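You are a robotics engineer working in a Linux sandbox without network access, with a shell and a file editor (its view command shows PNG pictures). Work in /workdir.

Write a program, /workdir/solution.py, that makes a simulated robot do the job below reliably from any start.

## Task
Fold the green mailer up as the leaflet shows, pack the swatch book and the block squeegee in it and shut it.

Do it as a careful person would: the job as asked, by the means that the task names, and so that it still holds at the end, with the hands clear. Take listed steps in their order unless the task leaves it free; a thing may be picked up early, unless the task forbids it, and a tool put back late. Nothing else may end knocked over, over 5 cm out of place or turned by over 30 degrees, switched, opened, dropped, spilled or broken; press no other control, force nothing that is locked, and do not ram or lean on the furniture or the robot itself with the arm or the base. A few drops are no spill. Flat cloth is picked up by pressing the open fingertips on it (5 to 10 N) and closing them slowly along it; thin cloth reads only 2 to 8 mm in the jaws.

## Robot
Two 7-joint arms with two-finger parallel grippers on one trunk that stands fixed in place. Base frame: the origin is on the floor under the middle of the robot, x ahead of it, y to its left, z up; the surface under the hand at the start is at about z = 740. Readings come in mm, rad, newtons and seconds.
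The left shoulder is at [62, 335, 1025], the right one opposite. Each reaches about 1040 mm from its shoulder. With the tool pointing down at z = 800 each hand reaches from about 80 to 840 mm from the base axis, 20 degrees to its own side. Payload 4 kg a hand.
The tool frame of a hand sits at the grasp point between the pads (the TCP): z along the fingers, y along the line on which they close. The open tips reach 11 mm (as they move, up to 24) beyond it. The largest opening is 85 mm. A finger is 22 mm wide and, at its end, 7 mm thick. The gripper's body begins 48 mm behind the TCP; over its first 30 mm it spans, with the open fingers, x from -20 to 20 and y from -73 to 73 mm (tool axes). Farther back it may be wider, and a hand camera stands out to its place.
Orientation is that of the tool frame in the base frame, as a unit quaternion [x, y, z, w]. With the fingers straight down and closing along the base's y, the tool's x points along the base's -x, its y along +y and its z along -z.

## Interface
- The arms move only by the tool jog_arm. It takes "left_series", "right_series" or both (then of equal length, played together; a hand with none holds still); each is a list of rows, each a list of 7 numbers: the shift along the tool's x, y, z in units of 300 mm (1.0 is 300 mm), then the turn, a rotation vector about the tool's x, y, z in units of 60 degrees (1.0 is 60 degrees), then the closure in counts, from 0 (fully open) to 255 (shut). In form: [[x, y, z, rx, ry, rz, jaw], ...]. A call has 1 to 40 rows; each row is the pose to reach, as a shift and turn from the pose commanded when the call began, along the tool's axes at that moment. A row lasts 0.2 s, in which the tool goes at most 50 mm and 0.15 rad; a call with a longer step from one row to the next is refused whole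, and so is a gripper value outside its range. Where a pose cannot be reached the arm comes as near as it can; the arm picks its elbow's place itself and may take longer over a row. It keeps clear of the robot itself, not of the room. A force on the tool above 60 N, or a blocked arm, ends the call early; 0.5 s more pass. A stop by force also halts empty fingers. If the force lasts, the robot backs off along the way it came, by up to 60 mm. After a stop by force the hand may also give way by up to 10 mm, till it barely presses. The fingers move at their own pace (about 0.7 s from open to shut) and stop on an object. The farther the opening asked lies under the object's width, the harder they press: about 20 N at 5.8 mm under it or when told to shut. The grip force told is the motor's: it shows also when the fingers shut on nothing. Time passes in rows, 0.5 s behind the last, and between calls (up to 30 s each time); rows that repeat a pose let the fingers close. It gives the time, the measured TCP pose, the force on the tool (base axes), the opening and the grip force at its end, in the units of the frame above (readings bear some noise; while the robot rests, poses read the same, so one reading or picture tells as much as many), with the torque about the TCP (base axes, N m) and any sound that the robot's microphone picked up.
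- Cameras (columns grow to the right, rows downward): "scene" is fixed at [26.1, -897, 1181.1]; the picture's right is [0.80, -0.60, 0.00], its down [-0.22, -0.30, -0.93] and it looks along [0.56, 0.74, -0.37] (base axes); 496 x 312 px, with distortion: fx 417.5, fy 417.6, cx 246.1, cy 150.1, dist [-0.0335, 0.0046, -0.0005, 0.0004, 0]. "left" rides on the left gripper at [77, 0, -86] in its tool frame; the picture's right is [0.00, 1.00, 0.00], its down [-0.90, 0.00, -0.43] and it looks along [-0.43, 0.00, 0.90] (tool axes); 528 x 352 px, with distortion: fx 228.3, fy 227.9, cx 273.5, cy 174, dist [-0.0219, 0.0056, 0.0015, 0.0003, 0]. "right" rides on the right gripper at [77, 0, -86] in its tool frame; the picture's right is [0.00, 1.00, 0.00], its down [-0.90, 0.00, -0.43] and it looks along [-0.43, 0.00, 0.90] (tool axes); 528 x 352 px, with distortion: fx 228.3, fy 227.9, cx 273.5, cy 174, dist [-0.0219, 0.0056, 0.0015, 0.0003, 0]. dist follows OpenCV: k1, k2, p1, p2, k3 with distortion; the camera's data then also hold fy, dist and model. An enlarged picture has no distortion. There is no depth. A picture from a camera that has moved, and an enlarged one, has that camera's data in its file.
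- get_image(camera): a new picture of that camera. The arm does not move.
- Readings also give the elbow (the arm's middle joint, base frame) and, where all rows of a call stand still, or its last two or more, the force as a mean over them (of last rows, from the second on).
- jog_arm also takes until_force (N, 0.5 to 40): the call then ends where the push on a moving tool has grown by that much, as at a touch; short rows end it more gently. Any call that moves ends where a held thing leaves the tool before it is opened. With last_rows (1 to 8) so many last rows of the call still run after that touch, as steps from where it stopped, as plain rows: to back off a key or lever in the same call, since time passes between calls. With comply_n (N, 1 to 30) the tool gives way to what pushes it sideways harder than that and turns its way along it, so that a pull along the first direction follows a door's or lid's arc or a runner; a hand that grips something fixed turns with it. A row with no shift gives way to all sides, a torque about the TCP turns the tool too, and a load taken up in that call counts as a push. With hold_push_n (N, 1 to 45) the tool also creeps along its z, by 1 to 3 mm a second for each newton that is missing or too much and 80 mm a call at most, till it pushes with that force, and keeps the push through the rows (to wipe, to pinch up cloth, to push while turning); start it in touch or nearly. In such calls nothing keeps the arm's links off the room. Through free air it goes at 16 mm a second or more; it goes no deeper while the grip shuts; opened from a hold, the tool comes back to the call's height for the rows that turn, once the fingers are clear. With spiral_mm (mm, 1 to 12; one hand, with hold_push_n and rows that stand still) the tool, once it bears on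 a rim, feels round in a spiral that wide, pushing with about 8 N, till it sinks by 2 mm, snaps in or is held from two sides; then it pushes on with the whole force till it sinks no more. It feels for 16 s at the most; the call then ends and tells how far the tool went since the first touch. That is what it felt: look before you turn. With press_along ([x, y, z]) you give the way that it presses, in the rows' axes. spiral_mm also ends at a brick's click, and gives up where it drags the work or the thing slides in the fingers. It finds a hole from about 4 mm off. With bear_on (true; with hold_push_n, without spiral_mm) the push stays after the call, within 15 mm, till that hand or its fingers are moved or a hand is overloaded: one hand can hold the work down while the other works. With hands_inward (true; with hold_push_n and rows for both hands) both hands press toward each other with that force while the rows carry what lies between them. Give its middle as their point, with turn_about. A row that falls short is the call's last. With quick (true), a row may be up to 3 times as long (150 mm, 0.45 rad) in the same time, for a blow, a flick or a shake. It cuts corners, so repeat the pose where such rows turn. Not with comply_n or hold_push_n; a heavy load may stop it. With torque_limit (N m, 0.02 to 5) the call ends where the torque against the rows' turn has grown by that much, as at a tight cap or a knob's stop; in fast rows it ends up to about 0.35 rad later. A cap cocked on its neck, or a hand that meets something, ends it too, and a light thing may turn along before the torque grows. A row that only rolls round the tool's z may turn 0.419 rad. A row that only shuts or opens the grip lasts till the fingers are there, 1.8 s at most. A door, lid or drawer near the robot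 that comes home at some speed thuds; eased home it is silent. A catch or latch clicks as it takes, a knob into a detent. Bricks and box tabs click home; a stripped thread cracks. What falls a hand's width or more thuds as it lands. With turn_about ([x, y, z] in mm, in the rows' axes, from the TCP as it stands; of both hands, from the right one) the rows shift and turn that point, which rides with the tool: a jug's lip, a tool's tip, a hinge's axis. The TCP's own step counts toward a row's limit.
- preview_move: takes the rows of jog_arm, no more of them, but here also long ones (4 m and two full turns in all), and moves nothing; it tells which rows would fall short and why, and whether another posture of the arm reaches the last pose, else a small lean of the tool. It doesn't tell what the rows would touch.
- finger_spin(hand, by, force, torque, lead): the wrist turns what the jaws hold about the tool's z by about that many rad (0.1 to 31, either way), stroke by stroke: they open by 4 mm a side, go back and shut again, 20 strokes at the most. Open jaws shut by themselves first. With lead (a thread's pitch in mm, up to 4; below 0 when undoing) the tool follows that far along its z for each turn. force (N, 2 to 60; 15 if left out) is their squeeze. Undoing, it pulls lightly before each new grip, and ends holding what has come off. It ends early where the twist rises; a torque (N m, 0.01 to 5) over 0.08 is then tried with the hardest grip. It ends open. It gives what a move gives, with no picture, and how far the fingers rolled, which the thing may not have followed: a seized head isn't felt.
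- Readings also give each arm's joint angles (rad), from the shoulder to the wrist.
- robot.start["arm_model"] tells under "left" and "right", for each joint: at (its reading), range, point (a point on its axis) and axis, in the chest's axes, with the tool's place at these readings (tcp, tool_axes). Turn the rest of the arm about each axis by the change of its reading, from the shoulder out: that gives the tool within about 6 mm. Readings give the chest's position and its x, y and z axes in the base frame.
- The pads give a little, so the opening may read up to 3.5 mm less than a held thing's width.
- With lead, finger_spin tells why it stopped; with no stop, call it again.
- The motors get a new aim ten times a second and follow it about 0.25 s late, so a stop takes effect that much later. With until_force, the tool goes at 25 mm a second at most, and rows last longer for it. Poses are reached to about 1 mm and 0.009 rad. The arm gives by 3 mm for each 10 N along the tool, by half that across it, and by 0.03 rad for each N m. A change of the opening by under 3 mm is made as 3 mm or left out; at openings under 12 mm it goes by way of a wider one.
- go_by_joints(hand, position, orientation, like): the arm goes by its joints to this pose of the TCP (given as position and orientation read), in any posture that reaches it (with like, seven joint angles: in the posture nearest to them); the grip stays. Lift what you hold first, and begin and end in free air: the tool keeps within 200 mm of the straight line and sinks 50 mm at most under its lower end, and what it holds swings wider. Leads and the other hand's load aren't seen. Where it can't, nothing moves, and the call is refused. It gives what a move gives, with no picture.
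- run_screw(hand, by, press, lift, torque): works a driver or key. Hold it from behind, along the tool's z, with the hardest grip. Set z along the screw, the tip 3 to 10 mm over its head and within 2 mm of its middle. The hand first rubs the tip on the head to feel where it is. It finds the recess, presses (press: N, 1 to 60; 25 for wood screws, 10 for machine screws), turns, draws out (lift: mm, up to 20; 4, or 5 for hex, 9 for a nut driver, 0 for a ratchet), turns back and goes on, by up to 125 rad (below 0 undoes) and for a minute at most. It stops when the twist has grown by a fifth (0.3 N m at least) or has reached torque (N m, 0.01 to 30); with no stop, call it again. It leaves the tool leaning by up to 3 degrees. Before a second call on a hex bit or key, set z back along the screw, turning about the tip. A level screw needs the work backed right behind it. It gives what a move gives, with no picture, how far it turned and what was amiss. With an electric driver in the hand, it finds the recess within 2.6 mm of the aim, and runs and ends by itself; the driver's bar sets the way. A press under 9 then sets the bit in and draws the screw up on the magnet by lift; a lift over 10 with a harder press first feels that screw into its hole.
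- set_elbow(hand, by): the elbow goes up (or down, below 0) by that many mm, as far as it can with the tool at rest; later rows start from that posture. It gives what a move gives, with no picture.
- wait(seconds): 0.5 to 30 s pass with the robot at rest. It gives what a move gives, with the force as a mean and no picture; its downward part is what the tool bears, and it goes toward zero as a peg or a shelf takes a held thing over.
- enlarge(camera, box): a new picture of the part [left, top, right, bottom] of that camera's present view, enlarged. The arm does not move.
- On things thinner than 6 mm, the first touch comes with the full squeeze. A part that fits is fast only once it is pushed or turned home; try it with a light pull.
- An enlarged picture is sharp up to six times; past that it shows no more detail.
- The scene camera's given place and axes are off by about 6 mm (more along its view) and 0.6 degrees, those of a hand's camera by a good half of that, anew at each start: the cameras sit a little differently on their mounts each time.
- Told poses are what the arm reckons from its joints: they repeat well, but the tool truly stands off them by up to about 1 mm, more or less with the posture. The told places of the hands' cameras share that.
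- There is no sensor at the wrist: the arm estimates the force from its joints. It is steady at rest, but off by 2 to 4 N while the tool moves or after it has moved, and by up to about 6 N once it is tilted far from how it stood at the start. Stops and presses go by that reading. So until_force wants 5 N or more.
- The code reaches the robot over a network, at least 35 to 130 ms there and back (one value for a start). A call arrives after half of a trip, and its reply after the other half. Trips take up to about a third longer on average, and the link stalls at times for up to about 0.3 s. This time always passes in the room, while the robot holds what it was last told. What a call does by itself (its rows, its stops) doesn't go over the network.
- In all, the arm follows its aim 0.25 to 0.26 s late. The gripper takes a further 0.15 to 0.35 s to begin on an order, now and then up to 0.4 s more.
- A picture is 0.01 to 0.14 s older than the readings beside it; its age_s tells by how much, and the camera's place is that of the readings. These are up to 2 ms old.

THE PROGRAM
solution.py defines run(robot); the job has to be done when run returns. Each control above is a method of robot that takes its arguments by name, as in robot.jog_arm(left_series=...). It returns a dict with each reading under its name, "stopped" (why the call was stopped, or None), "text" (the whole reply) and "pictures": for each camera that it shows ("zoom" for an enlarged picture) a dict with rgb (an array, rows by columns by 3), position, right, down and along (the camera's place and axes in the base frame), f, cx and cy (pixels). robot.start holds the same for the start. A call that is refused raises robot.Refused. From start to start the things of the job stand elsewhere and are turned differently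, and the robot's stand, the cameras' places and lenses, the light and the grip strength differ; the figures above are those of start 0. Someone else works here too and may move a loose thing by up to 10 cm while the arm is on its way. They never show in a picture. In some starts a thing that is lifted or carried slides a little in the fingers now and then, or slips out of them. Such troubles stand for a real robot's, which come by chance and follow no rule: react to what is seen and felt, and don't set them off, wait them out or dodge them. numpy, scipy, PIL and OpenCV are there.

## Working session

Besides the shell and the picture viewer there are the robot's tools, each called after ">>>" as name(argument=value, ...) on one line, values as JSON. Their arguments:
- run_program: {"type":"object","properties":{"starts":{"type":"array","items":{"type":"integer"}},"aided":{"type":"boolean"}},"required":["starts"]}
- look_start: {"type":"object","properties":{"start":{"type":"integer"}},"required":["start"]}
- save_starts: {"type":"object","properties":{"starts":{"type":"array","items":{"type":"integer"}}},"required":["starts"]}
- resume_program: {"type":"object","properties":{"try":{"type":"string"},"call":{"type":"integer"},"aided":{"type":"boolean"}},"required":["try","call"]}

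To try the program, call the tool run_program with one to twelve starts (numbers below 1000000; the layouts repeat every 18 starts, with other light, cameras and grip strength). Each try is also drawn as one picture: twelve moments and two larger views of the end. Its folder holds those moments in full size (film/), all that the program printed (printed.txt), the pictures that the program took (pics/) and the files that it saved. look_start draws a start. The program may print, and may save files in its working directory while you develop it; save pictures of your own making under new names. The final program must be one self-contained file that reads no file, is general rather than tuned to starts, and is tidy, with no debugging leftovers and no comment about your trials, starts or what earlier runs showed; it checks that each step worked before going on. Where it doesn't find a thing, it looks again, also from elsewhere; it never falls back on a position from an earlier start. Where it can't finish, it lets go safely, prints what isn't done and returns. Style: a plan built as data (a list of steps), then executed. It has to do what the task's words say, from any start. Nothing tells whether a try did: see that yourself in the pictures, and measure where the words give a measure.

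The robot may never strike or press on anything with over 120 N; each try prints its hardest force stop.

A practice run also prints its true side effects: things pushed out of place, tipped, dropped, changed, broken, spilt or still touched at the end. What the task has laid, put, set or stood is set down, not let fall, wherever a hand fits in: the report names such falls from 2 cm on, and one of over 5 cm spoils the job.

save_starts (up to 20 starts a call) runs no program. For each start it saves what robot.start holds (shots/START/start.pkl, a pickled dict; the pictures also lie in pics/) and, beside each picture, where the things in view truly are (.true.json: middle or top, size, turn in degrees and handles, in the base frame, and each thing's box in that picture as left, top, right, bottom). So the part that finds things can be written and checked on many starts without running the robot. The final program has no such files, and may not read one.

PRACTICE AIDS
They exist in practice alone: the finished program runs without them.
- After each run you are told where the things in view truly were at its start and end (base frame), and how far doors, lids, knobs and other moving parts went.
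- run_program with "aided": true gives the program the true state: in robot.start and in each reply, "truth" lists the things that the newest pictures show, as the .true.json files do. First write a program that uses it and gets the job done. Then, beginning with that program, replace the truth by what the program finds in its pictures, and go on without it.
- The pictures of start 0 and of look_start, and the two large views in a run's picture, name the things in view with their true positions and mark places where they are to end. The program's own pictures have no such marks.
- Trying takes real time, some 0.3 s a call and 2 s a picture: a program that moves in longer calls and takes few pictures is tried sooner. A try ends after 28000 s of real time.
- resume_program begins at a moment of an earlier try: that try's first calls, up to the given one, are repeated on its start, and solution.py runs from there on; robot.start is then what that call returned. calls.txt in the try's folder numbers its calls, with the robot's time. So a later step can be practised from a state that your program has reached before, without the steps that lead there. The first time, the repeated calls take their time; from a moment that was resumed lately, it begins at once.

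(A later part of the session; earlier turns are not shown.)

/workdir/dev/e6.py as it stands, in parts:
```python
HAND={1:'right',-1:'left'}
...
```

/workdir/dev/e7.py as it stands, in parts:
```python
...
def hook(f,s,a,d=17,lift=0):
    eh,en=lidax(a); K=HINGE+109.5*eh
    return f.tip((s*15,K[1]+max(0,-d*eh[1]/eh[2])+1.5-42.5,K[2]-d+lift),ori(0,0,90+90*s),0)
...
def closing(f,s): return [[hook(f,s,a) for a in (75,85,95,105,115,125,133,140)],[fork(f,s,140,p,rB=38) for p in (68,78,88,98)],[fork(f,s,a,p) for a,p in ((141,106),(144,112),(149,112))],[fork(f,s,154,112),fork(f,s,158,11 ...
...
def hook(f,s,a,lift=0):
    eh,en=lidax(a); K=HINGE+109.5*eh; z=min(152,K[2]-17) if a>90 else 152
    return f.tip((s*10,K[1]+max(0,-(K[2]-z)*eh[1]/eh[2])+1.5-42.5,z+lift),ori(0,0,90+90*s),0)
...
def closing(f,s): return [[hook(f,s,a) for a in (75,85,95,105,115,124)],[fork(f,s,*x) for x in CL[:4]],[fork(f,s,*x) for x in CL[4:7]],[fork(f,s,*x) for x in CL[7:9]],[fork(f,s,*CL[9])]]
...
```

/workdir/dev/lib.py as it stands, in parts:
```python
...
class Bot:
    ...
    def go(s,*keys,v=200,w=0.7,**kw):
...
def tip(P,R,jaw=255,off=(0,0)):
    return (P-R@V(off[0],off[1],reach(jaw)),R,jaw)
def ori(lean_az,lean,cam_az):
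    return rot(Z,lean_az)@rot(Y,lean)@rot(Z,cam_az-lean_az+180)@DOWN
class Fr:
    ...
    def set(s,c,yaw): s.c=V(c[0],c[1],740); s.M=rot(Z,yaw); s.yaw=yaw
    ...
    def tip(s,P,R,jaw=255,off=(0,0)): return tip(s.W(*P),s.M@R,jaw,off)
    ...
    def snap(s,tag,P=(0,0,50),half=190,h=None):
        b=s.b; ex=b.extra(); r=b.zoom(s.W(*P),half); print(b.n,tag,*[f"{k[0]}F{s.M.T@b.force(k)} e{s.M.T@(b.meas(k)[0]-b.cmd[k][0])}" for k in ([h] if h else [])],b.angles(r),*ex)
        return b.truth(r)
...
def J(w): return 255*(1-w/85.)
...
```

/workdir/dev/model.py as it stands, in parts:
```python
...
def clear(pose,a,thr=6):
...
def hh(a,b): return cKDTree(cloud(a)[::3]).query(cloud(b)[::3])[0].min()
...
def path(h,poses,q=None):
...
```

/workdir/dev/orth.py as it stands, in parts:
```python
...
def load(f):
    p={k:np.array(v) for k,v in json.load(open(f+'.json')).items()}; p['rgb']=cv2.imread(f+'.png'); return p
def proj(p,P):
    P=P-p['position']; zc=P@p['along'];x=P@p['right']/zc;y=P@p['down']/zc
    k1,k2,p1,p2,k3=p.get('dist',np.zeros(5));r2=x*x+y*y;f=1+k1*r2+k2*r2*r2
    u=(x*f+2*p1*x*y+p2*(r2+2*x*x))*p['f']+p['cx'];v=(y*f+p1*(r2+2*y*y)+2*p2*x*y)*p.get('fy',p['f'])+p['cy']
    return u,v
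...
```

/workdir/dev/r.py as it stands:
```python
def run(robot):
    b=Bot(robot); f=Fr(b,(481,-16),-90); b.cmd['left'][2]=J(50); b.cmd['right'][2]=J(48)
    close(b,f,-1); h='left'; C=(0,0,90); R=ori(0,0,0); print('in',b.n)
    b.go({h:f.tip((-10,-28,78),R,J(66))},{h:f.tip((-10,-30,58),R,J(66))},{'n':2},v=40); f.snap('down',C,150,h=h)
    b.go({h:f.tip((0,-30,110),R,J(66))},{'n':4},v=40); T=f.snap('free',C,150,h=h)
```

```bash
cd /workdir/dev
cat >> e7.py <<'E'
def tophold(f,s,z=0,out=0): return f.tip((s*(89.5+out),0,64+z),ori(90-90*s,85,90+90*s),J(60),(-11,0))
def close(b,f,s):
    h=HAND[s]; o=HAND[-s]; C=(0,0,90)
    b.go({o:tophold(f,-s,25,60)}); b.go({h:hook(f,s,62,lift=70),o:tophold(f,-s,12)}); b.go({h:hook(f,s,62),o:tophold(f,-s,-9)},{'n':2},v=60); f.snap('held',C,150,h=o)
    for i,ks in enumerate(closing(f,s)):
        b.go(*[k for x in ks for k in ({h:x},{'n':1})],v=80); print(b.last[h+'_gripper_width'],85-b.cmd[h][2]/3,end=' '); f.snap(f'close{i}',C,150,h=h)
E
cat > t1.py <<'E'
exec(open('lib.py').read()); exec(open('e4.py').read()); exec(open('e6.py').read()); exec(open('e7.py').read())
import model as m
f=Fr(None,(481,-16),-90)
print(m.path('right',[f.tip((230,-50,130),ori(0,45,180),J(48)),tophold(f,1,25,60),tophold(f,1,12),tophold(f,1,-9)]))
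g=Fr(None,(0,0),0); g.c[2]=0
A=dict(fw=90,bw=90,rfe=90,lfe=90,rbe=90,lbe=90,row=90,low=90,rwt=90,lwt=90,riw=90,liw=90,rlw=88,llw=88,tf=68)
for l in (-17,20,50,70,90): print(l,m.clear(tophold(g,1,0),dict(A,l=l)))
print([round(m.hh(tophold(g,1),x)) for ks in closing(g,-1) for x in ks])
E
python3 t1.py; ./mk.sh lib.py e4.py e6.py e7.py r.py
```

```text
0/j7:0.48 0/j7:0.18 0/j7:0.14 0/j7:0.13
-17 {'f+:rbe': 5.6, 'f+:rlw': 3.2, 'f+:row': 1.7, 'f+:rwt': -0.0, 'f+:riw': 2.2, 'f-:rfe': 5.6, 'f-:row': 1.7, 'f-:rwt': -0.0, 'f-:riw': 2.2}
20 {'f+:rbe': 5.6, 'f+:rlw': 3.5, 'f+:row': 1.7, 'f+:rwt': -0.0, 'f+:riw': 2.2, 'f-:rfe': 5.6, 'f-:row': 1.7, 'f-:rwt': -0.0, 'f-:riw': 2.2}
50 {'f+:l': 5.6, 'f+:rbe': 5.6, 'f+:rlw': 4.2, 'f+:row': 1.7, 'f+:rwt': -0.0, 'f+:riw': 2.2, 'f-:rfe': 5.6, 'f-:rlw': 2.6, 'f-:row': 1.7, 'f-:rwt': -0.0, 'f-:riw': 2.2}
70 {'f+:rbe': 5.6, 'f+:rlw': 5.3, 'f+:row': 1.7, 'f+:rwt': -0.0, 'f+:riw': 2.2, 'f-:rfe': 5.6, 'f-:rlw': 3.7, 'f-:row': 1.7, 'f-:rwt': -0.0, 'f-:riw': 2.2}
90 {'f+:rbe': 5.6, 'f+:row': 1.7, 'f+:rwt': -0.0, 'f+:riw': 2.2, 'f-:rfe': 5.6, 'f-:row': 1.7, 'f-:rwt': -0.0, 'f-:riw': 2.2}
[112, 109, 109, 109, 106, 104, 103, 103, 103, 102, 102, 102, 98, 94, 90, 87, 87, 88, 87, 88]
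```

>>> resume_program(try="031_start17", call=184, aided=true)

```text
start 17: the program ran to its end; ended at 341 s after 21 calls; force stops 0; side effects: mailer right roll is still touched; picture: runs/035_start17/film.png
truly, at the start (base frame, mm): green mailer middle [489.0, -51.0, 741.0], turned 4.0 degrees; swatch book middle [388.0, 311.0, 749.0], turned -108.0 degrees; green mailer inside top [488.0, -47.0, 743.0], turned 4.0 degrees; block squeegee middle [587.0, -277.0, 748.0], turned -56.0 degrees; green mailer front wall middle [495.0, -137.0, 741.0], turned to 0.0 degrees (shut 90.0, open 0.0); green mailer right front ear middle [609.0, -128.0, 741.0], turned to -0.0 degrees (shut 90.0, open 0.0); green mailer left front ear middle [380.0, -144.0, 741.0], turned to -0.0 degrees (shut 90.0, open 0.0); green mailer tuck flap middle [470.0, 203.0, 741.0], turned to -0.0 degrees (shut 90.0, open 0.0); green mailer lid middle [476.0, 121.0, 741.0], turned to -0.0 degrees (shut 90.0, open 0.0); green mailer left lid wing middle [372.0, 115.0, 741.0], turned to 0.0 degrees (shut 90.0, open 0.0); green mailer right outer wall middle [612.0, -42.0, 741.0], turned to -0.0 degrees (shut 90.0, open 0.0); green mailer left outer wall middle [365.0, -60.0, 741.0], turned to -0.0 degrees (shut 90.0, open 0.0); green mailer back wall middle [482.0, 36.0, 741.0], turned to -0.0 degrees (shut 90.0, open 0.0); green mailer left back ear middle [368.0, 27.0, 741.0], turned to 0.0 degrees (shut 90.0, open 0.0); green mailer right lid wing middle [580.0, 130.0, 741.0], turned to 0.0 degrees (shut 90.0, open 0.0); green mailer right wall top middle [646.0, -39.0, 741.0], turned to 0.0 degrees (shut 90.0, open 0.0)
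truly, at the end (base frame, mm): green mailer middle [481.0, -16.0, 741.0], turned -90.0 degrees; swatch book middle [481.0, -15.0, 752.0], turned -90.0 degrees; block squeegee middle [481.0, -17.0, 769.0], turned 90.0 degrees; green mailer right wall top middle [481.0, -105.0, 803.0], turned to 80.3 degrees (shut 90.0, open 0.0); green mailer right lid wing middle [482.0, -98.0, 778.0], turned to 89.1 degrees (shut 90.0, open 0.0); green mailer right outer wall middle [481.0, -109.0, 772.0], turned to 90.1 degrees (shut 90.0, open 0.0); green mailer right inner wall middle [481.0, -102.0, 774.0], turned to 98.9 degrees (shut 90.0, open 0.0); green mailer lid middle [481.0, -16.0, 800.0], turned to 91.4 degrees (shut 90.0, open 0.0); green mailer front wall middle [424.0, -16.0, 772.0], turned to 89.3 degrees (shut 90.0, open 0.0); green mailer tuck flap middle [427.0, -16.0, 771.0], turned to 88.2 degrees (shut 90.0, open 0.0); green mailer left wall top middle [481.0, 75.0, 802.0], turned to 92.5 degrees (shut 90.0, open 0.0); green mailer left lid wing middle [482.0, 67.0, 778.0], turned to 89.0 degrees (shut 90.0, open 0.0); green mailer back wall middle [537.0, -16.0, 772.0], turned to 91.0 degrees (shut 90.0, open 0.0); green mailer left inner wall middle [481.0, 71.0, 772.0], turned to 86.8 degrees (shut 90.0, open 0.0); green mailer left outer wall middle [481.0, 78.0, 772.0], turned to 89.6 degrees (shut 90.0, open 0.0); leaflet middle [892.0, -28.0, 873.0], turned -92.0 degrees
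truly, parts that move: green mailer front wall turns from 90 (shut) to 0 (open) degrees: 0 at the start, 0 to 89.5 on the way, 89.3 at the end; green mailer right front ear turns from 90 (shut) to 0 (open) degrees: -0 at the start, -0 to 89.6 on the way, 89.6 at the end; green mailer left front ear turns from 90 (shut) to 0 (open) degrees: -0 at the start, -0 to 89.5 on the way, 89.5 at the end; green mailer tuck flap turns from 90 (shut) to 0 (open) degrees: -0 at the start, -0 to 108.1 on the way, 88.2 at the end; green mailer lid turns from 90 (shut) to 0 (open) degrees: -0 at the start, -17.1 to 91.4 on the way, 91.4 at the end; green mailer left lid wing turns from 90 (shut) to 0 (open) degrees: 0 at the start, 0 to 89 on the way, 89 at the end; green mailer right outer wall turns from 90 (shut) to 0 (open) degrees: -0 at the start, -0 to 90.1 on the way, 90.1 at the end; green mailer left outer wall turns from 90 (shut) to 0 (open) degrees: -0 at the start, -0 to 89.6 on the way, 89.6 at the end
5 held rF[ 3.2 -3.6 18.8] e[-0.5 -1.   9. ] bw=91 fw=89 lbe=90 llw=87 lwt=93 l=-17 rfe=90 riw=99 rlw=87 row=90 rwt=80 tf=67  box [481.0, -16.0, 741.0] -90.0 tilt 0
85.3 85.0 7 close0 lF[-0.3  1.2  0.5] e[-0.1 -0.9  0.3] bw=91 fw=89 liw=86 llw=87 lwt=93 l=25 rfe=90 riw=99 rlw=87 row=90 rwt=80 tf=67  box [481.0, -16.0, 741.0] -90.0 tilt 0
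50.5 50.0 9 close1 lF[ 0.6  3.3 -1.9] e[-0.9 -0.7 -0.3] bw=91 fw=89 liw=86 llw=87 lwt=93 l=28 rfe=90 riw=99 rlw=87 row=90 rwt=80 tf=67  box [481.0, -16.0, 741.0] -90.0 tilt 0
38.3 39.9834736979241 11 close2 lF[ 0.7 -0.7  2.1] e[-0.7 -1.1 -0.2] bw=91 fw=89 liw=86 llw=87 lwt=93 l=38 rfe=90 riw=99 rlw=88 row=90 rwt=80 tf=98  box [481.0, -16.0, 741.0] -90.0 tilt 0
42.4 41.63061596061741 13 close3 lF[ 2.1 -2.3  2.9] e[-0.4 -2.1  0.8] fw=90 lfe=90 liw=86 llw=88 lwt=93 l=57 rfe=90 riw=99 rlw=88 row=90 rwt=80 tf=108  box [481.0, -16.0, 741.0] -90.0 tilt 0
45.9 45.153099830920276 15 close4 lF[ 0.2 -1.6  4.2] e[-1.  -2.1  0.3] fw=90 lfe=90 liw=87 llw=88 lwt=93 l=66 rfe=90 riw=99 rlw=89 row=90 rwt=80 tf=106  box [481.0, -16.0, 741.0] -90.0 tilt 0
42.4 42.27104522268436 17 close5 lF[-0.2  0.2  2.6] e[-1.1 -1.5 -0.2] fw=90 lfe=90 liw=87 llw=88 lwt=93 l=70 rfe=90 riw=99 rlw=89 row=90 rwt=80 tf=105  box [481.0, -16.0, 741.0] -90.0 tilt 0
in 17
19 down lF[0.3 0.4 4.1] e[-0.2 -0.6  2.1] fw=89 lfe=90 liw=87 llw=89 lwt=92 l=91 rfe=90 riw=99 rlw=89 row=90 rwt=80 tf=88  box [481.0, -16.0, 741.0] -90.0 tilt 0
21 free lF[ 0.4  0.1 -1.3] e[-1.3 -1.4 -0.3] bw=91 fw=89 lfe=90 llw=89 lwt=92 l=91 rfe=90 riw=99 rlw=89 row=90 rwt=80 tf=88  box [481.0, -16.0, 741.0] -90.0 tilt 0
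```

View /workdir/runs/035_start17/film.png

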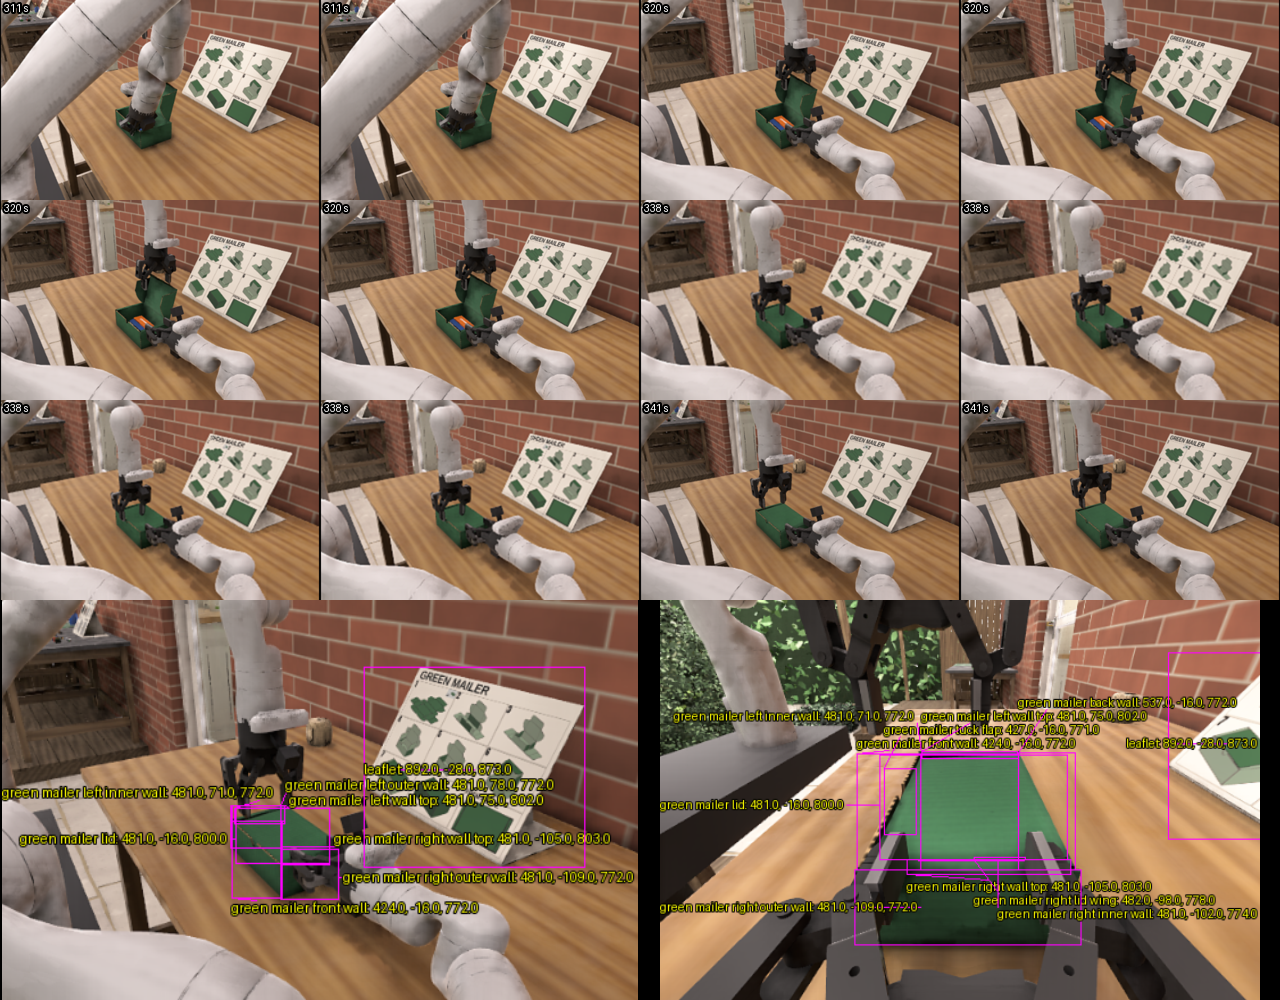

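```bash
cd /workdir
cat geo.py; cat dev/orth.py; cat dev/mont.py; ls shots/0 shots/0/pics; cat shots/0/pics/000_scene.json 2>/dev/null | head -40; for r in 016 017 018 022 024 026 031; do ls -d runs/${r}_*; done; tail -3 runs/031_start17/calls.txt | cut -c1-200
```

```text
import json,numpy as np,collections,pickle,cv2
A=collections.defaultdict(list)
for s in range(18):
    T={}
    for c in ['scene','left','right']:
        for t in json.load(open(f'shots/{s}/pics/000_{c}.true.json'))['things']: T[t['name']]=t
    # yaw from far points
    c=np.array(T['green mailer']['centre'][:2]); a=np.radians(T['green mailer']['yaw'])
    for n in ['green mailer tuck flap','green mailer lid']:
        if n in T:
            d=np.array(T[n]['centre'][:2])-c; a=np.arctan2(d[1],d[0])-np.pi/2; break
    R=np.array([[np.cos(a),np.sin(a)],[-np.sin(a),np.cos(a)]])
    for n,t in T.items():
        if 'pivot' in t:
            A[n].append(np.r_[R@(np.array(t['pivot'][:2])-c),R@(np.array(t['centre'][:2])-c),R@np.array(t['axis'][:2]),R@(np.array(t.get('handles',[t['centre']])[0][:2])-c)])
np.set_printoptions(precision=1,suppress=True,linewidth=200)
for n in sorted(A): print(n.ljust(32),len(A[n]),np.mean(A[n],0))
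# top-down mosaics
def ortho(p,x0,x1,y0,y1,res,z=741):
    X,Y=np.meshgrid(np.arange(x1,x0,-res),np.arange(y1,y0,-res),indexing='ij')
    P=np.stack([X,Y,X*0+z],-1)-p['position']
    zc=P@p['along'];x=P@p['right']/zc;y=P@p['down']/zc
    k1,k2,p1,p2,k3=p['dist'];r2=x*x+y*y;f=1+k1*r2+k2*r2*r2
    u=(x*f+2*p1*x*y+p2*(r2+2*x*x))*p['f']+p['cx'];v=(y*f+p1*(r2+2*y*y)+2*p2*x*y)*p['fy']+p['cy']
    u[zc<0]=-1
    return cv2.remap(p['rgb'],u.astype('f'),v.astype('f'),cv2.INTER_LINEAR)
ims=[]
for s in range(18):
    d=pickle.load(open(f'shots/{s}/start.pkl','rb'))
    im=ortho(d['pictures']['scene'],100,1100,-800,800,3.2)
    for x in range(200,1100,100): cv2.line(im,(0,int((1100-x)/3.2)),(12,int((1100-x)/3.2)),(255,255,0)); cv2.putText(im,str(x),(14,int((1100-x)/3.2)+4),0,.35,(255,255,0))
    cv2.line(im,(250,0),(250,400),(255,255,0));cv2.putText(im,str(s),(460,300),0,.7,(255,255,0))
    ims.append(im)
cv2.imwrite('/tmp/a.png',np.vstack([np.hstack(ims[i*3:i*3+3]) for i in range(6)])[...,::-1])
import json,numpy as np,cv2,sys
def load(f):
    p={k:np.array(v) for k,v in json.load(open(f+'.json')).items()}; p['rgb']=cv2.imread(f+'.png'); return p
def proj(p,P):
    P=P-p['position']; zc=P@p['along'];x=P@p['right']/zc;y=P@p['down']/zc
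    k1,k2,p1,p2,k3=p.get('dist',np.zeros(5));r2=x*x+y*y;f=1+k1*r2+k2*r2*r2
    u=(x*f+2*p1*x*y+p2*(r2+2*x*x))*p['f']+p['cx'];v=(y*f+p1*(r2+2*y*y)+2*p2*x*y)*p.get('fy',p['f'])+p['cy']
    return u,v
if __name__=='__main__':
    a=np.radians(-95.2);c=np.array([447,11.])
    res=1/3
    U,Vv=np.meshgrid(np.arange(-240,240,res),np.arange(300,-130,-res))
    P=np.stack([c[0]+U*np.cos(a)-Vv*np.sin(a),c[1]+U*np.sin(a)+Vv*np.cos(a),U*0+743],-1)
    out=np.zeros(U.shape+(3,),'uint8')
    for n in ['003','004','005','002']:
        p=load(f'/workdir/runs/003_start11/pics/{n}_zoom'); u,v=proj(p,P)
        m=(u>1)&(v>1)&(u<p['rgb'].shape[1]-2)&(v<p['rgb'].shape[0]-2)
        out[m]=cv2.remap(p['rgb'],u.astype('f'),v.astype('f'),cv2.INTER_CUBIC)[m]
    for x in range(-220,240,20):
        for y in range(-120,300,20): cv2.circle(out,(int((x+240)*3),int((300-y)*3)),2 if x%100 or y%100 else 4,(0,255,255),-1)
    cv2.imwrite('/tmp/a.png',out)
import sys,glob,numpy as np,cv2,os
run=sorted(glob.glob('/workdir/runs/*'))[-1] if sys.argv[1]=='-' else glob.glob('/workdir/runs/'+sys.argv[1]+'*')[0]
pat=sys.argv[2] if len(sys.argv)>2 else '*'
cols=int(sys.argv[3]) if len(sys.argv)>3 else 3
f=sorted(glob.glob(run+'/pics/'+pat+'.png')) if not pat.startswith('/') else sorted(glob.glob(run+pat))
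if len(sys.argv)>4: f=eval('f['+sys.argv[4]+']')
ims=[]
for x in f:
    im=cv2.resize(cv2.imread(x),(496,320)); cv2.putText(im,os.path.basename(x)[:-4],(3,14),0,.5,(0,255,255),1); ims.append(im)
while len(ims)%cols: ims.append(ims[0]*0)
cv2.imwrite('/tmp/a.png',np.vstack([np.hstack(ims[i:i+cols]) for i in range(0,len(ims),cols)])); print(run,len(f))
shots/0:
pics
start.pkl

shots/0/pics:
000_left.json
000_left.png
000_left.true.json
000_right.json
000_right.png
000_right.true.json
000_scene.json
000_scene.png
000_scene.true.json
{"position": [26.1, -897.0, 1181.1], "right": [0.7999, -0.6001, 0.0], "down": [-0.2249, -0.2998, -0.9271], "along": [0.5564, 0.7416, -0.3747], "f": 417.5, "cx": 246.1, "cy": 150.1, "fy": 417.6, "dist": [-0.0335, 0.0046, -0.0005, 0.0004, 0], "model": "radial", "age_s": 0.08}runs/016_start17
runs/017_start17
runs/018_start17
runs/022_start17
runs/024_start17
runs/026_start17
runs/031_start17
199 330.8 s jog_arm
200 332.0 s jog_arm
201 332.0 s enlarge
```

```bash
cd /workdir; python3 geo.py | head -3; python3 - <<'E'
import json,numpy as np,pickle
for s in range(18):
    T={}
    for c in ['scene','left','right']:
        for t in json.load(open(f'shots/{s}/pics/000_{c}.true.json'))['things']: T[t['name']]=t
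    d=pickle.load(open(f'shots/{s}/start.pkl','rb'))
    g=lambda n:(f"{T[n]['centre'][0]:.0f},{T[n]['centre'][1]:.0f}@{T[n]['yaw']:.0f}" if n in T else '-')
    print(s,'box',g('green mailer'),'| book',g('swatch book'),'| sq',g('block squeegee'),'| leaf',g('leaflet'),T.get('leaflet',{}).get('size'),'| cam',np.round(d['pictures']['scene']['position']),[n for n in T if not n.startswith(('green','swatch','block','leaf'))],np.round(d['left_position']),np.round(d['right_position']))
E
```

```text
green mailer back wall           15 [ 0.  56.6 -0.  87.2  1.  -0.  -0.  87.2]
green mailer front wall          11 [  0.  -56.4  -0.  -86.6  -1.    0.   -0.  -86.6]
green mailer left back ear       15 [ -89.9   87.9 -114.9   85.8   -0.     1.  -134.3   81.8]
0 box 499,-228@-9 | book 506,265@-53 | sq 504,-495@-44 | leaf - None | cam [  26. -897. 1181.] [] [457.  54. 981.] [ 491. -419. 1015.]
1 box 494,-57@-25 | book 359,186@172 | sq 518,-344@-1 | leaf - None | cam [ -50. -773. 1160.] [] [ 516.  170. 1044.] [ 452. -302. 1060.]
2 box 525,70@108 | book 420,403@-158 | sq 628,-201@-67 | leaf - None | cam [ 389. -731. 1208.] [] [ 508.  271. 1049.] [ 521. -155.  999.]
3 box 580,0@-8 | book 469,356@-170 | sq 488,-357@107 | leaf - None | cam [ 149. -804. 1275.] [] [ 518.  267. 1013.] [ 437. -143. 1061.]
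4 box 478,57@167 | book 557,363@-108 | sq 390,-337@-116 | leaf - None | cam [ 409.  863. 1195.] [] [ 462.  286. 1020.] [ 439. -136. 1048.]
5 box 506,-91@-66 | book 721,180@177 | sq 667,-314@-143 | leaf - None | cam [ 124.  616. 1064.] [] [ 447.  109. 1081.] [ 513. -365.  973.]
6 box 508,48@42 | book 628,413@-67 | sq 657,-326@156 | leaf - None | cam [ -13.  729. 1180.] [] [494. 226. 980.] [ 505. -202.  983.]
7 box 500,95@-171 | book 436,377@168 | sq 565,-274@-142 | leaf - None | cam [ 394. -802. 1238.] [] [512. 362. 994.] [ 449. -101. 1066.]
8 box 342,-21@-90 | book 384,346@43 | sq 552,-261@166 | leaf - None | cam [  39. -716. 1117.] [] [ 500.  213. 1005.] [ 486. -245. 1016.]
9 box 527,-115@-109 | book 651,229@-71 | sq 637,-317@-63 | leaf - None | cam [ 110. -704. 1182.] [] [518. 166. 993.] [ 459. -291. 1067.]
10 box 399,21@-124 | book 410,265@-144 | sq 482,-297@146 | leaf - None | cam [  254. -1105.  1338.] [] [552. 286. 975.] [ 482. -252. 1047.]
11 box 447,11@-95 | book 493,353@81 | sq 669,-388@161 | leaf - None | cam [ -10.  810. 1093.] [] [ 499.  216. 1010.] [ 509. -189. 1052.]
12 box 382,126@-105 | book 371,424@-172 | sq 481,-176@90 | leaf - None | cam [ 351. -730. 1115.] [] [ 441.  317. 1072.] [ 454.  -72. 1039.]
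13 box 537,-61@163 | book 691,203@-74 | sq 591,-355@-117 | leaf - None | cam [ 336.  709. 1101.] [] [533. 106. 975.] [ 490. -234. 1035.]
14 box 501,-185@142 | book 506,160@7 | sq 545,-457@-60 | leaf - None | cam [ 118. -923. 1049.] [] [ 375.   28. 1046.] [ 528. -443.  982.]
15 box 512,-19@-151 | book 459,327@0 | sq 380,-216@27 | leaf - None | cam [ 170.  814. 1264.] [] [ 495.  224. 1051.] [ 438. -137. 1076.]
16 box 507,-89@-130 | book 479,248@-156 | sq 491,-388@-11 | leaf - None | cam [ 131.  732. 1092.] [] [534. 100. 974.] [ 466. -279. 1012.]
17 box 489,-51@4 | book 388,311@-108 | sq 587,-277@-56 | leaf - None | cam [  97. -737. 1225.] [] [ 422.  183. 1064.] [ 502. -208. 1035.]
```

View /tmp/a.png

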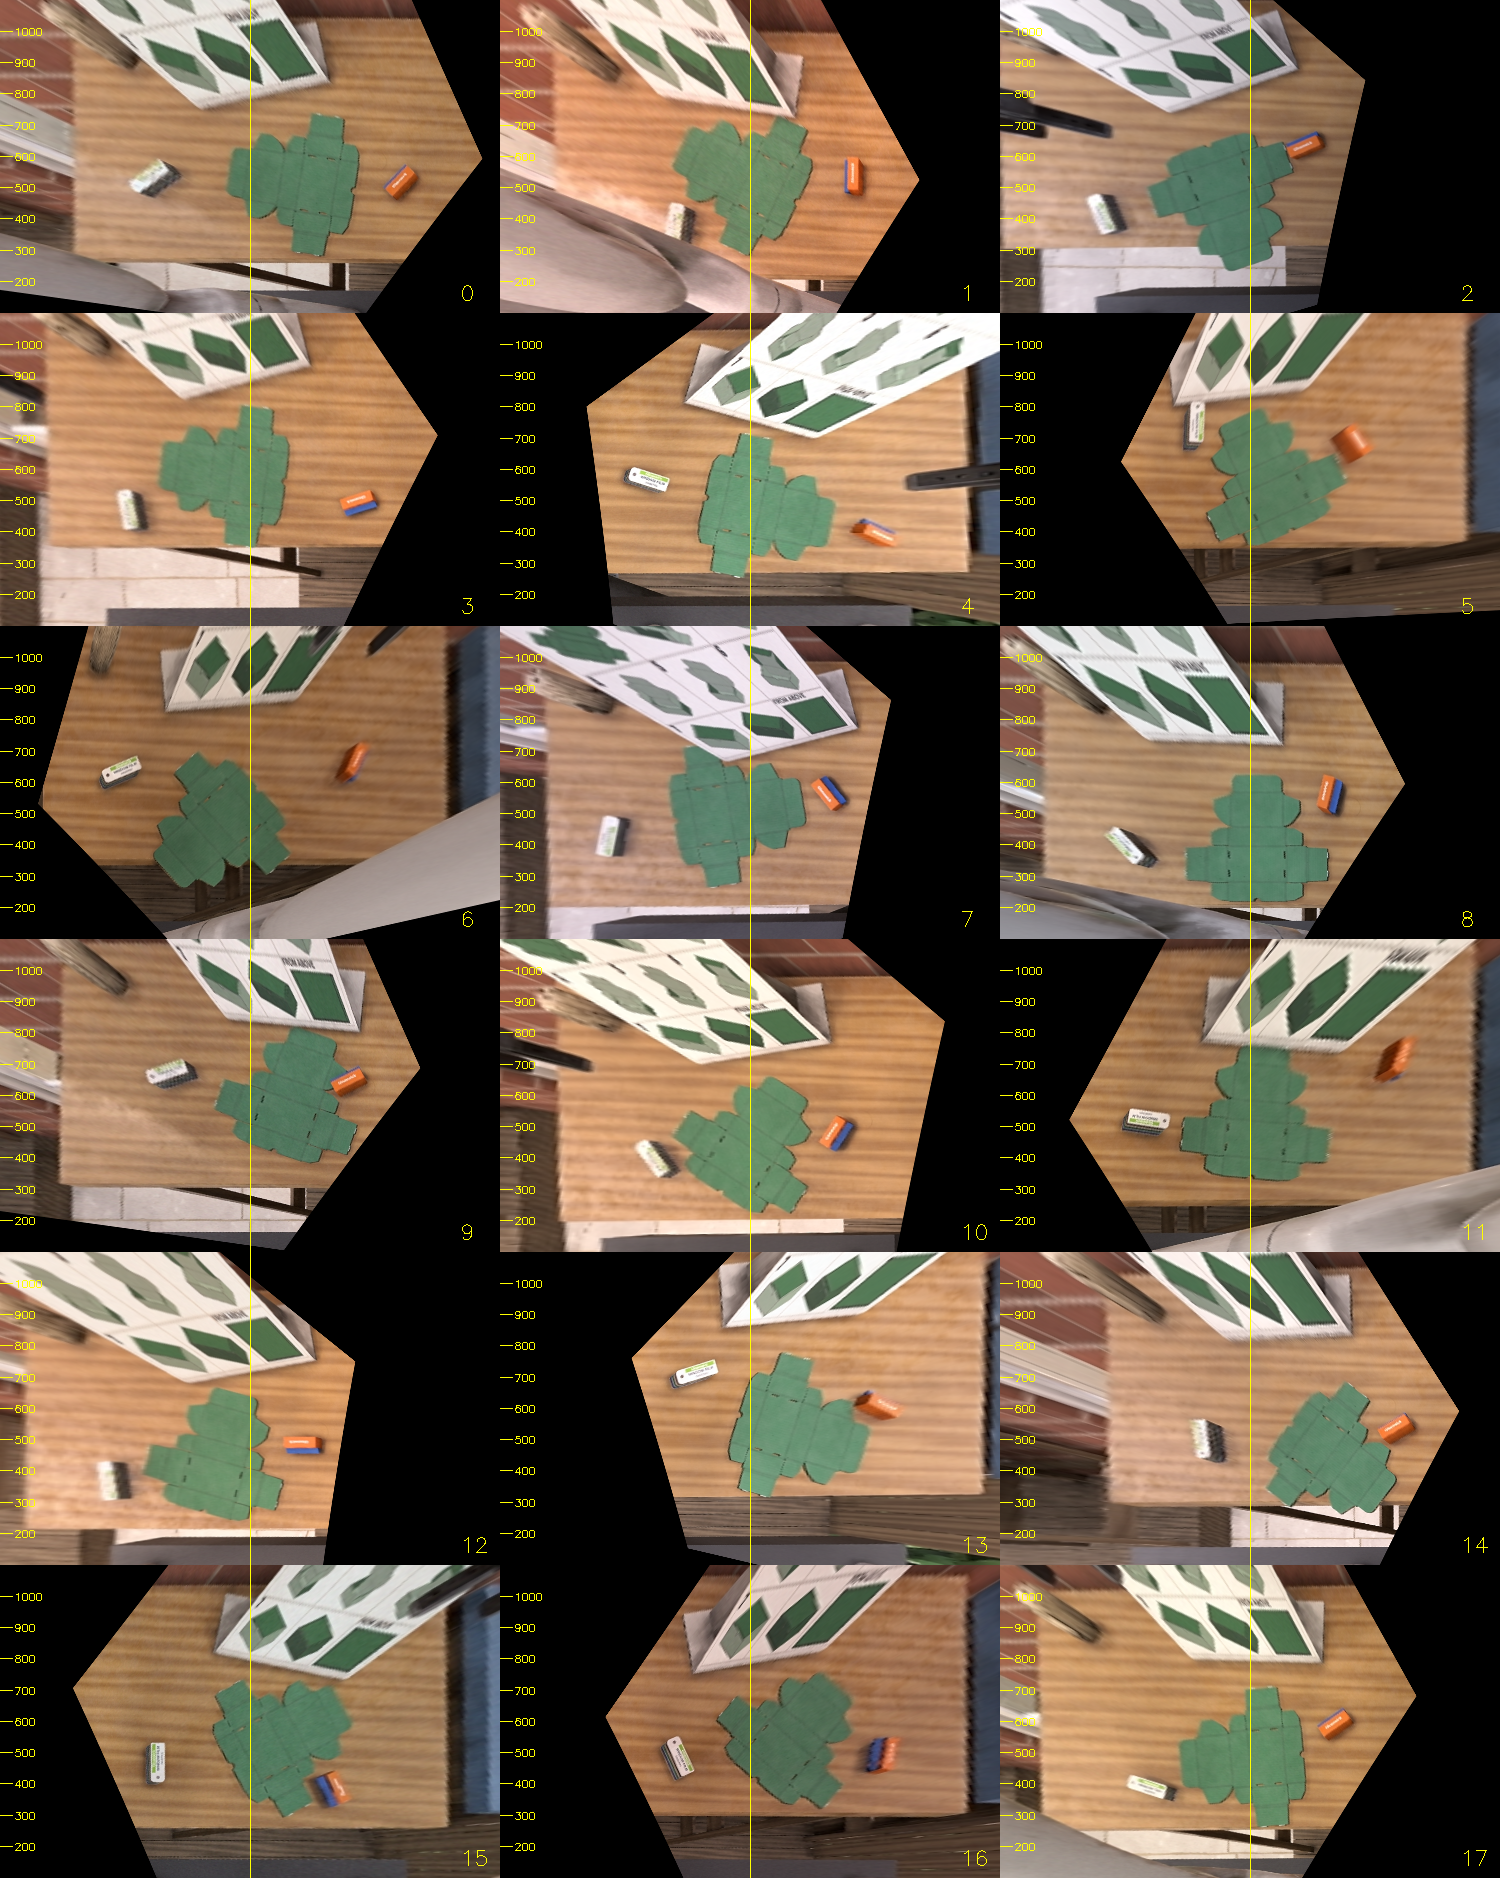

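```bash
cd /workdir; python3 - <<'E'
import json,numpy as np,pickle
S=set()
for s in range(18):
    T={}
    for c in ['scene','left','right']:
        for t in json.load(open(f'shots/{s}/pics/000_{c}.true.json'))['things']: T[t['name']]=t
    S.add(str([(n,T[n]['centre'][2],T[n].get('size')) for n in ['green mailer','swatch book','block squeegee']]))
print(S); print(T['block squeegee'],T['swatch book'])
E
ls runs/026_start17/pics | head -8; ls runs/026_start17/pics | grep -v zoom | grep png; ls -la --time-style=full-iso runs/031_start17 runs/035_start17| cut -c30-; nproc; free -g | head -2
python3 - <<'E'
import cv2,numpy as np
ims=[cv2.imread(f'/workdir/shots/{s}/pics/000_{c}.png') for s,c in [(1,'left'),(1,'right'),(5,'right'),(6,'left'),(7,'left'),(12,'right'),(15,'right'),(16,'right'),(14,'left')]]
ims=[cv2.resize(i,(528,352)) for i in ims]
cv2.imwrite('/tmp/a.png',np.vstack([np.hstack(ims[i:i+3]) for i in (0,3,6)]))
E
```

```text
{"[('green mailer', 741.0, [186.0, 113.0, 3.0]), ('swatch book', 749.0, [120.0, 42.0, 17.0]), ('block squeegee', 748.0, [100.0, 50.0, 17.0])]"}
{'name': 'block squeegee', 'centre': [587.0, -277.0, 748.0], 'size': [100.0, 50.0, 17.0], 'yaw': -56.0, 'tilt': 0, 'foot_top_z': [740.0, 757.0], 'box': [202, 141, 263, 191]} {'name': 'swatch book', 'centre': [388.0, 311.0, 749.0], 'size': [120.0, 42.0, 17.0], 'yaw': -108.0, 'tilt': 0, 'foot_top_z': [740.0, 757.0]}
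154_zoom.json
154_zoom.png
156_scene.json
156_scene.png
157_zoom.json
157_zoom.png
159_zoom.json
159_zoom.png
156_scene.png
178_left.png
187_right.png


4096 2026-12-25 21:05:43.515115618 +0000 .
4096 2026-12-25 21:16:35.351143111 +0000 ..
3878 1970-01-01 00:00:00.000000000 +0000 calls.txt
4096 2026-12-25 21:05:43.507115617 +0000 film
8516 1970-01-01 00:00:00.000000000 +0000 film.png
4096 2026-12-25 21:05:21.548055871 +0000 pics
2840 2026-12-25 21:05:21.551114691 +0000 printed.txt
9283 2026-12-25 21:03:40.069096368 +0000 solution.py



4096 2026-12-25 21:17:35.255145638 +0000 .
4096 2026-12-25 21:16:35.351143111 +0000 ..
3960 1970-01-01 00:00:00.000000000 +0000 calls.txt
4096 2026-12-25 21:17:35.247145637 +0000 film
4810 1970-01-01 00:00:00.000000000 +0000 film.png
4096 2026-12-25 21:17:12.903613482 +0000 pics
1608 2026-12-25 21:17:12.907144695 +0000 printed.txt
2199 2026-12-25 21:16:35.359040468 +0000 solution.py
2
               total        used        free      shared  buff/cache   available
Mem:               3           0           3           0           0           3
```

View /tmp/a.png

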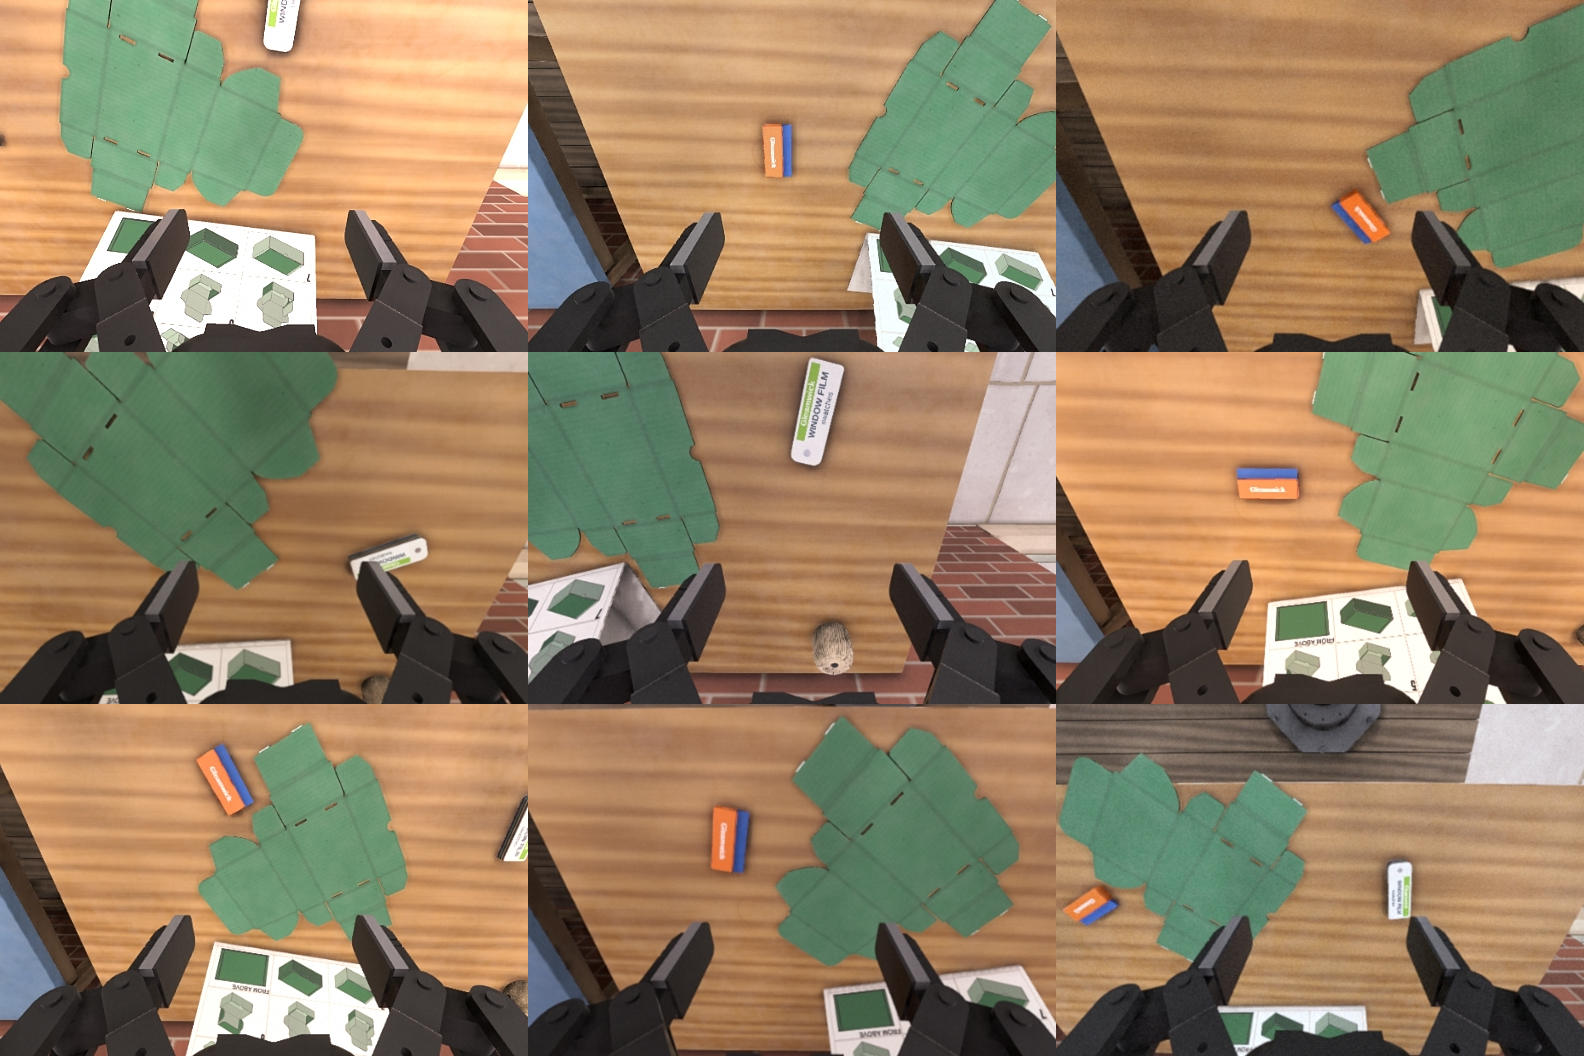

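>>> save_starts(starts=[100,101,102,103,104,105,106,107,108,109,110,111,112,113,114,115,116,117,118,119])

```text
shots/100: start.pkl, pics/000_scene.true.json, pics/000_right.true.json, pics/000_left.true.json
shots/101: start.pkl, pics/000_scene.true.json, pics/000_right.true.json, pics/000_left.true.json
shots/102: start.pkl, pics/000_scene.true.json, pics/000_right.true.json, pics/000_left.true.json
shots/103: start.pkl, pics/000_scene.true.json, pics/000_right.true.json, pics/000_left.true.json
shots/104: start.pkl, pics/000_scene.true.json, pics/000_right.true.json, pics/000_left.true.json
shots/105: start.pkl, pics/000_scene.true.json, pics/000_right.true.json, pics/000_left.true.json
shots/106: start.pkl, pics/000_scene.true.json, pics/000_right.true.json, pics/000_left.true.json
shots/107: start.pkl, pics/000_scene.true.json, pics/000_right.true.json, pics/000_left.true.json
shots/108: start.pkl, pics/000_scene.true.json, pics/000_right.true.json, pics/000_left.true.json
shots/109: start.pkl, pics/000_scene.true.json, pics/000_right.true.json, pics/000_left.true.json
shots/110: start.pkl, pics/000_scene.true.json, pics/000_right.true.json, pics/000_left.true.json
shots/111: start.pkl, pics/000_scene.true.json, pics/000_right.true.json, pics/000_left.true.json
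shots/112: start.pkl, pics/000_scene.true.json, pics/000_right.true.json, pics/000_left.true.json
shots/113: start.pkl, pics/000_scene.true.json, pics/000_right.true.json, pics/000_left.true.json
shots/114: start.pkl, pics/000_scene.true.json, pics/000_right.true.json, pics/000_left.true.json
shots/115: start.pkl, pics/000_scene.true.json, pics/000_right.true.json, pics/000_left.true.json
shots/116: start.pkl, pics/000_scene.true.json, pics/000_right.true.json, pics/000_left.true.json
shots/117: start.pkl, pics/000_scene.true.json, pics/000_right.true.json, pics/000_left.true.json
shots/118: start.pkl, pics/000_scene.true.json, pics/000_right.true.json, pics/000_left.true.json
shots/119: start.pkl, pics/000_scene.true.json, pics/000_right.true.json, pics/000_left.true.json
```

```bash
cd /workdir; python3 - <<'E'
import cv2,numpy as np,json,pickle,glob
np.set_printoptions(precision=2,suppress=True,linewidth=200)
import sys; sys.path.insert(0,'dev')
from orth import proj
out={}
for d in sorted(glob.glob('shots/*')):
    st=pickle.load(open(d+'/start.pkl','rb')); T={}
    for c in ['scene','left','right']:
        for t in json.load(open(f'{d}/pics/000_{c}.true.json'))['things']: T[t['name']]=t
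    for c in ['left','right']:
        p=st['pictures'][c]; im=cv2.GaussianBlur(p['rgb'].astype('f'),(0,0),1)
        def samp(name,key,u,v,z):
            t=T[name]; a=np.radians(t['yaw']); P=np.array([t['centre'][0]+u*np.cos(a)-v*np.sin(a),t['centre'][1]+u*np.sin(a)+v*np.cos(a),z])
            x,y=proj(p,P)
            if 5<x<520 and 5<y<200:
                q=im[int(y+.5),int(x+.5)]; l=np.log(q+10); out.setdefault(key,[]).append([l[1]-l[0],l[1]-l[2],l[0]-l[2],q.max()])
        for u,v in [(0,0),(50,20),(-50,170),(120,0),(0,-85)]: samp('green mailer','green',u,v,743)
        for u in (-90,90): samp('block squeegee','wood',u,0,740); samp('swatch book','wood',u*1.1,0,740)
        for u in (-38,38):
            samp('block squeegee','sq+',u,17,752); samp('block squeegee','sq-',u,-12,757)
        for u in (-45,50): samp('swatch book','book',u,-8,757)
        samp('swatch book','lime',-10,15,757)
for k,v in out.items(): print(k,len(v)); print(np.percentile(v,[0,3,10,50,90,97,100],axis=0).T)
print([ (pickle.load(open(d+'/start.pkl','rb'))['pictures']['left']['rgb'].shape, round(pickle.load(open(d+'/start.pkl','rb'))['pictures']['left']['f'])) for d in sorted(glob.glob('shots/*'))[:12]])
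a=cv2.imread('runs/026_start17/pics/178_left.png'); b=cv2.imread('runs/026_start17/pics/187_right.png'); cv2.imwrite('/tmp/a.png',np.hstack([a,b]))
E
```

```text
green 324
[[  0.22   0.26   0.28   0.33   0.36   0.38   0.41]
 [  0.15   0.18   0.19   0.25   0.3    0.32   0.34]
 [ -0.21  -0.19  -0.15  -0.07   0.01   0.06   0.11]
 [106.77 115.43 120.35 142.74 164.94 175.64 193.37]]
wood 134
[[ -0.39  -0.36  -0.33  -0.27   0.22   0.35   0.37]
 [  0.17   0.2    0.24   0.32   0.4    0.42   0.46]
 [ -0.2   -0.12   0.03   0.59   0.72   0.76   0.83]
 [113.62 136.41 152.78 189.76 222.74 235.02 252.48]]
book 61
[[ -0.2   -0.09  -0.07  -0.03   0.     0.01   0.01]
 [ -0.04  -0.03  -0.02   0.01   0.05   0.06   0.09]
 [ -0.05  -0.03  -0.01   0.03   0.11   0.13   0.29]
 [189.47 204.61 221.27 245.2  254.76 254.92 254.99]]
lime 29
[[ -0.04  -0.03  -0.     0.06   0.1    0.11   0.12]
 [  0.11   0.16   0.23   0.31   0.42   0.53   0.8 ]
 [  0.13   0.13   0.18   0.26   0.37   0.43   0.7 ]
 [164.03 171.53 186.54 211.23 243.4  250.06 251.99]]
sq+ 75
[[ -0.59  -0.27  -0.05   0.26   0.33   0.35   0.38]
 [ -0.57  -0.55  -0.54  -0.48  -0.34   0.07   0.47]
 [ -0.92  -0.89  -0.87  -0.73  -0.3    0.33   1.04]
 [ 99.32 122.7  143.72 170.81 202.05 209.76 227.03]]
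sq- 71
[[ -0.71  -0.69  -0.66  -0.53  -0.39  -0.33  -0.32]
 [  0.33   0.36   0.42   0.55   0.72   0.83   0.9 ]
 [  0.66   0.7    0.8    1.09   1.37   1.48   1.61]
 [207.11 213.82 224.27 249.58 254.8  254.88 254.95]]
[((352, 528, 3), 228), ((352, 528, 3), 228), ((352, 528, 3), 228), ((352, 528, 3), 228), ((352, 528, 3), 228), ((352, 528, 3), 228), ((352, 528, 3), 228), ((352, 528, 3), 228), ((352, 528, 3), 228), ((352, 528, 3), 228), ((352, 528, 3), 228), ((352, 528, 3), 228)]
```

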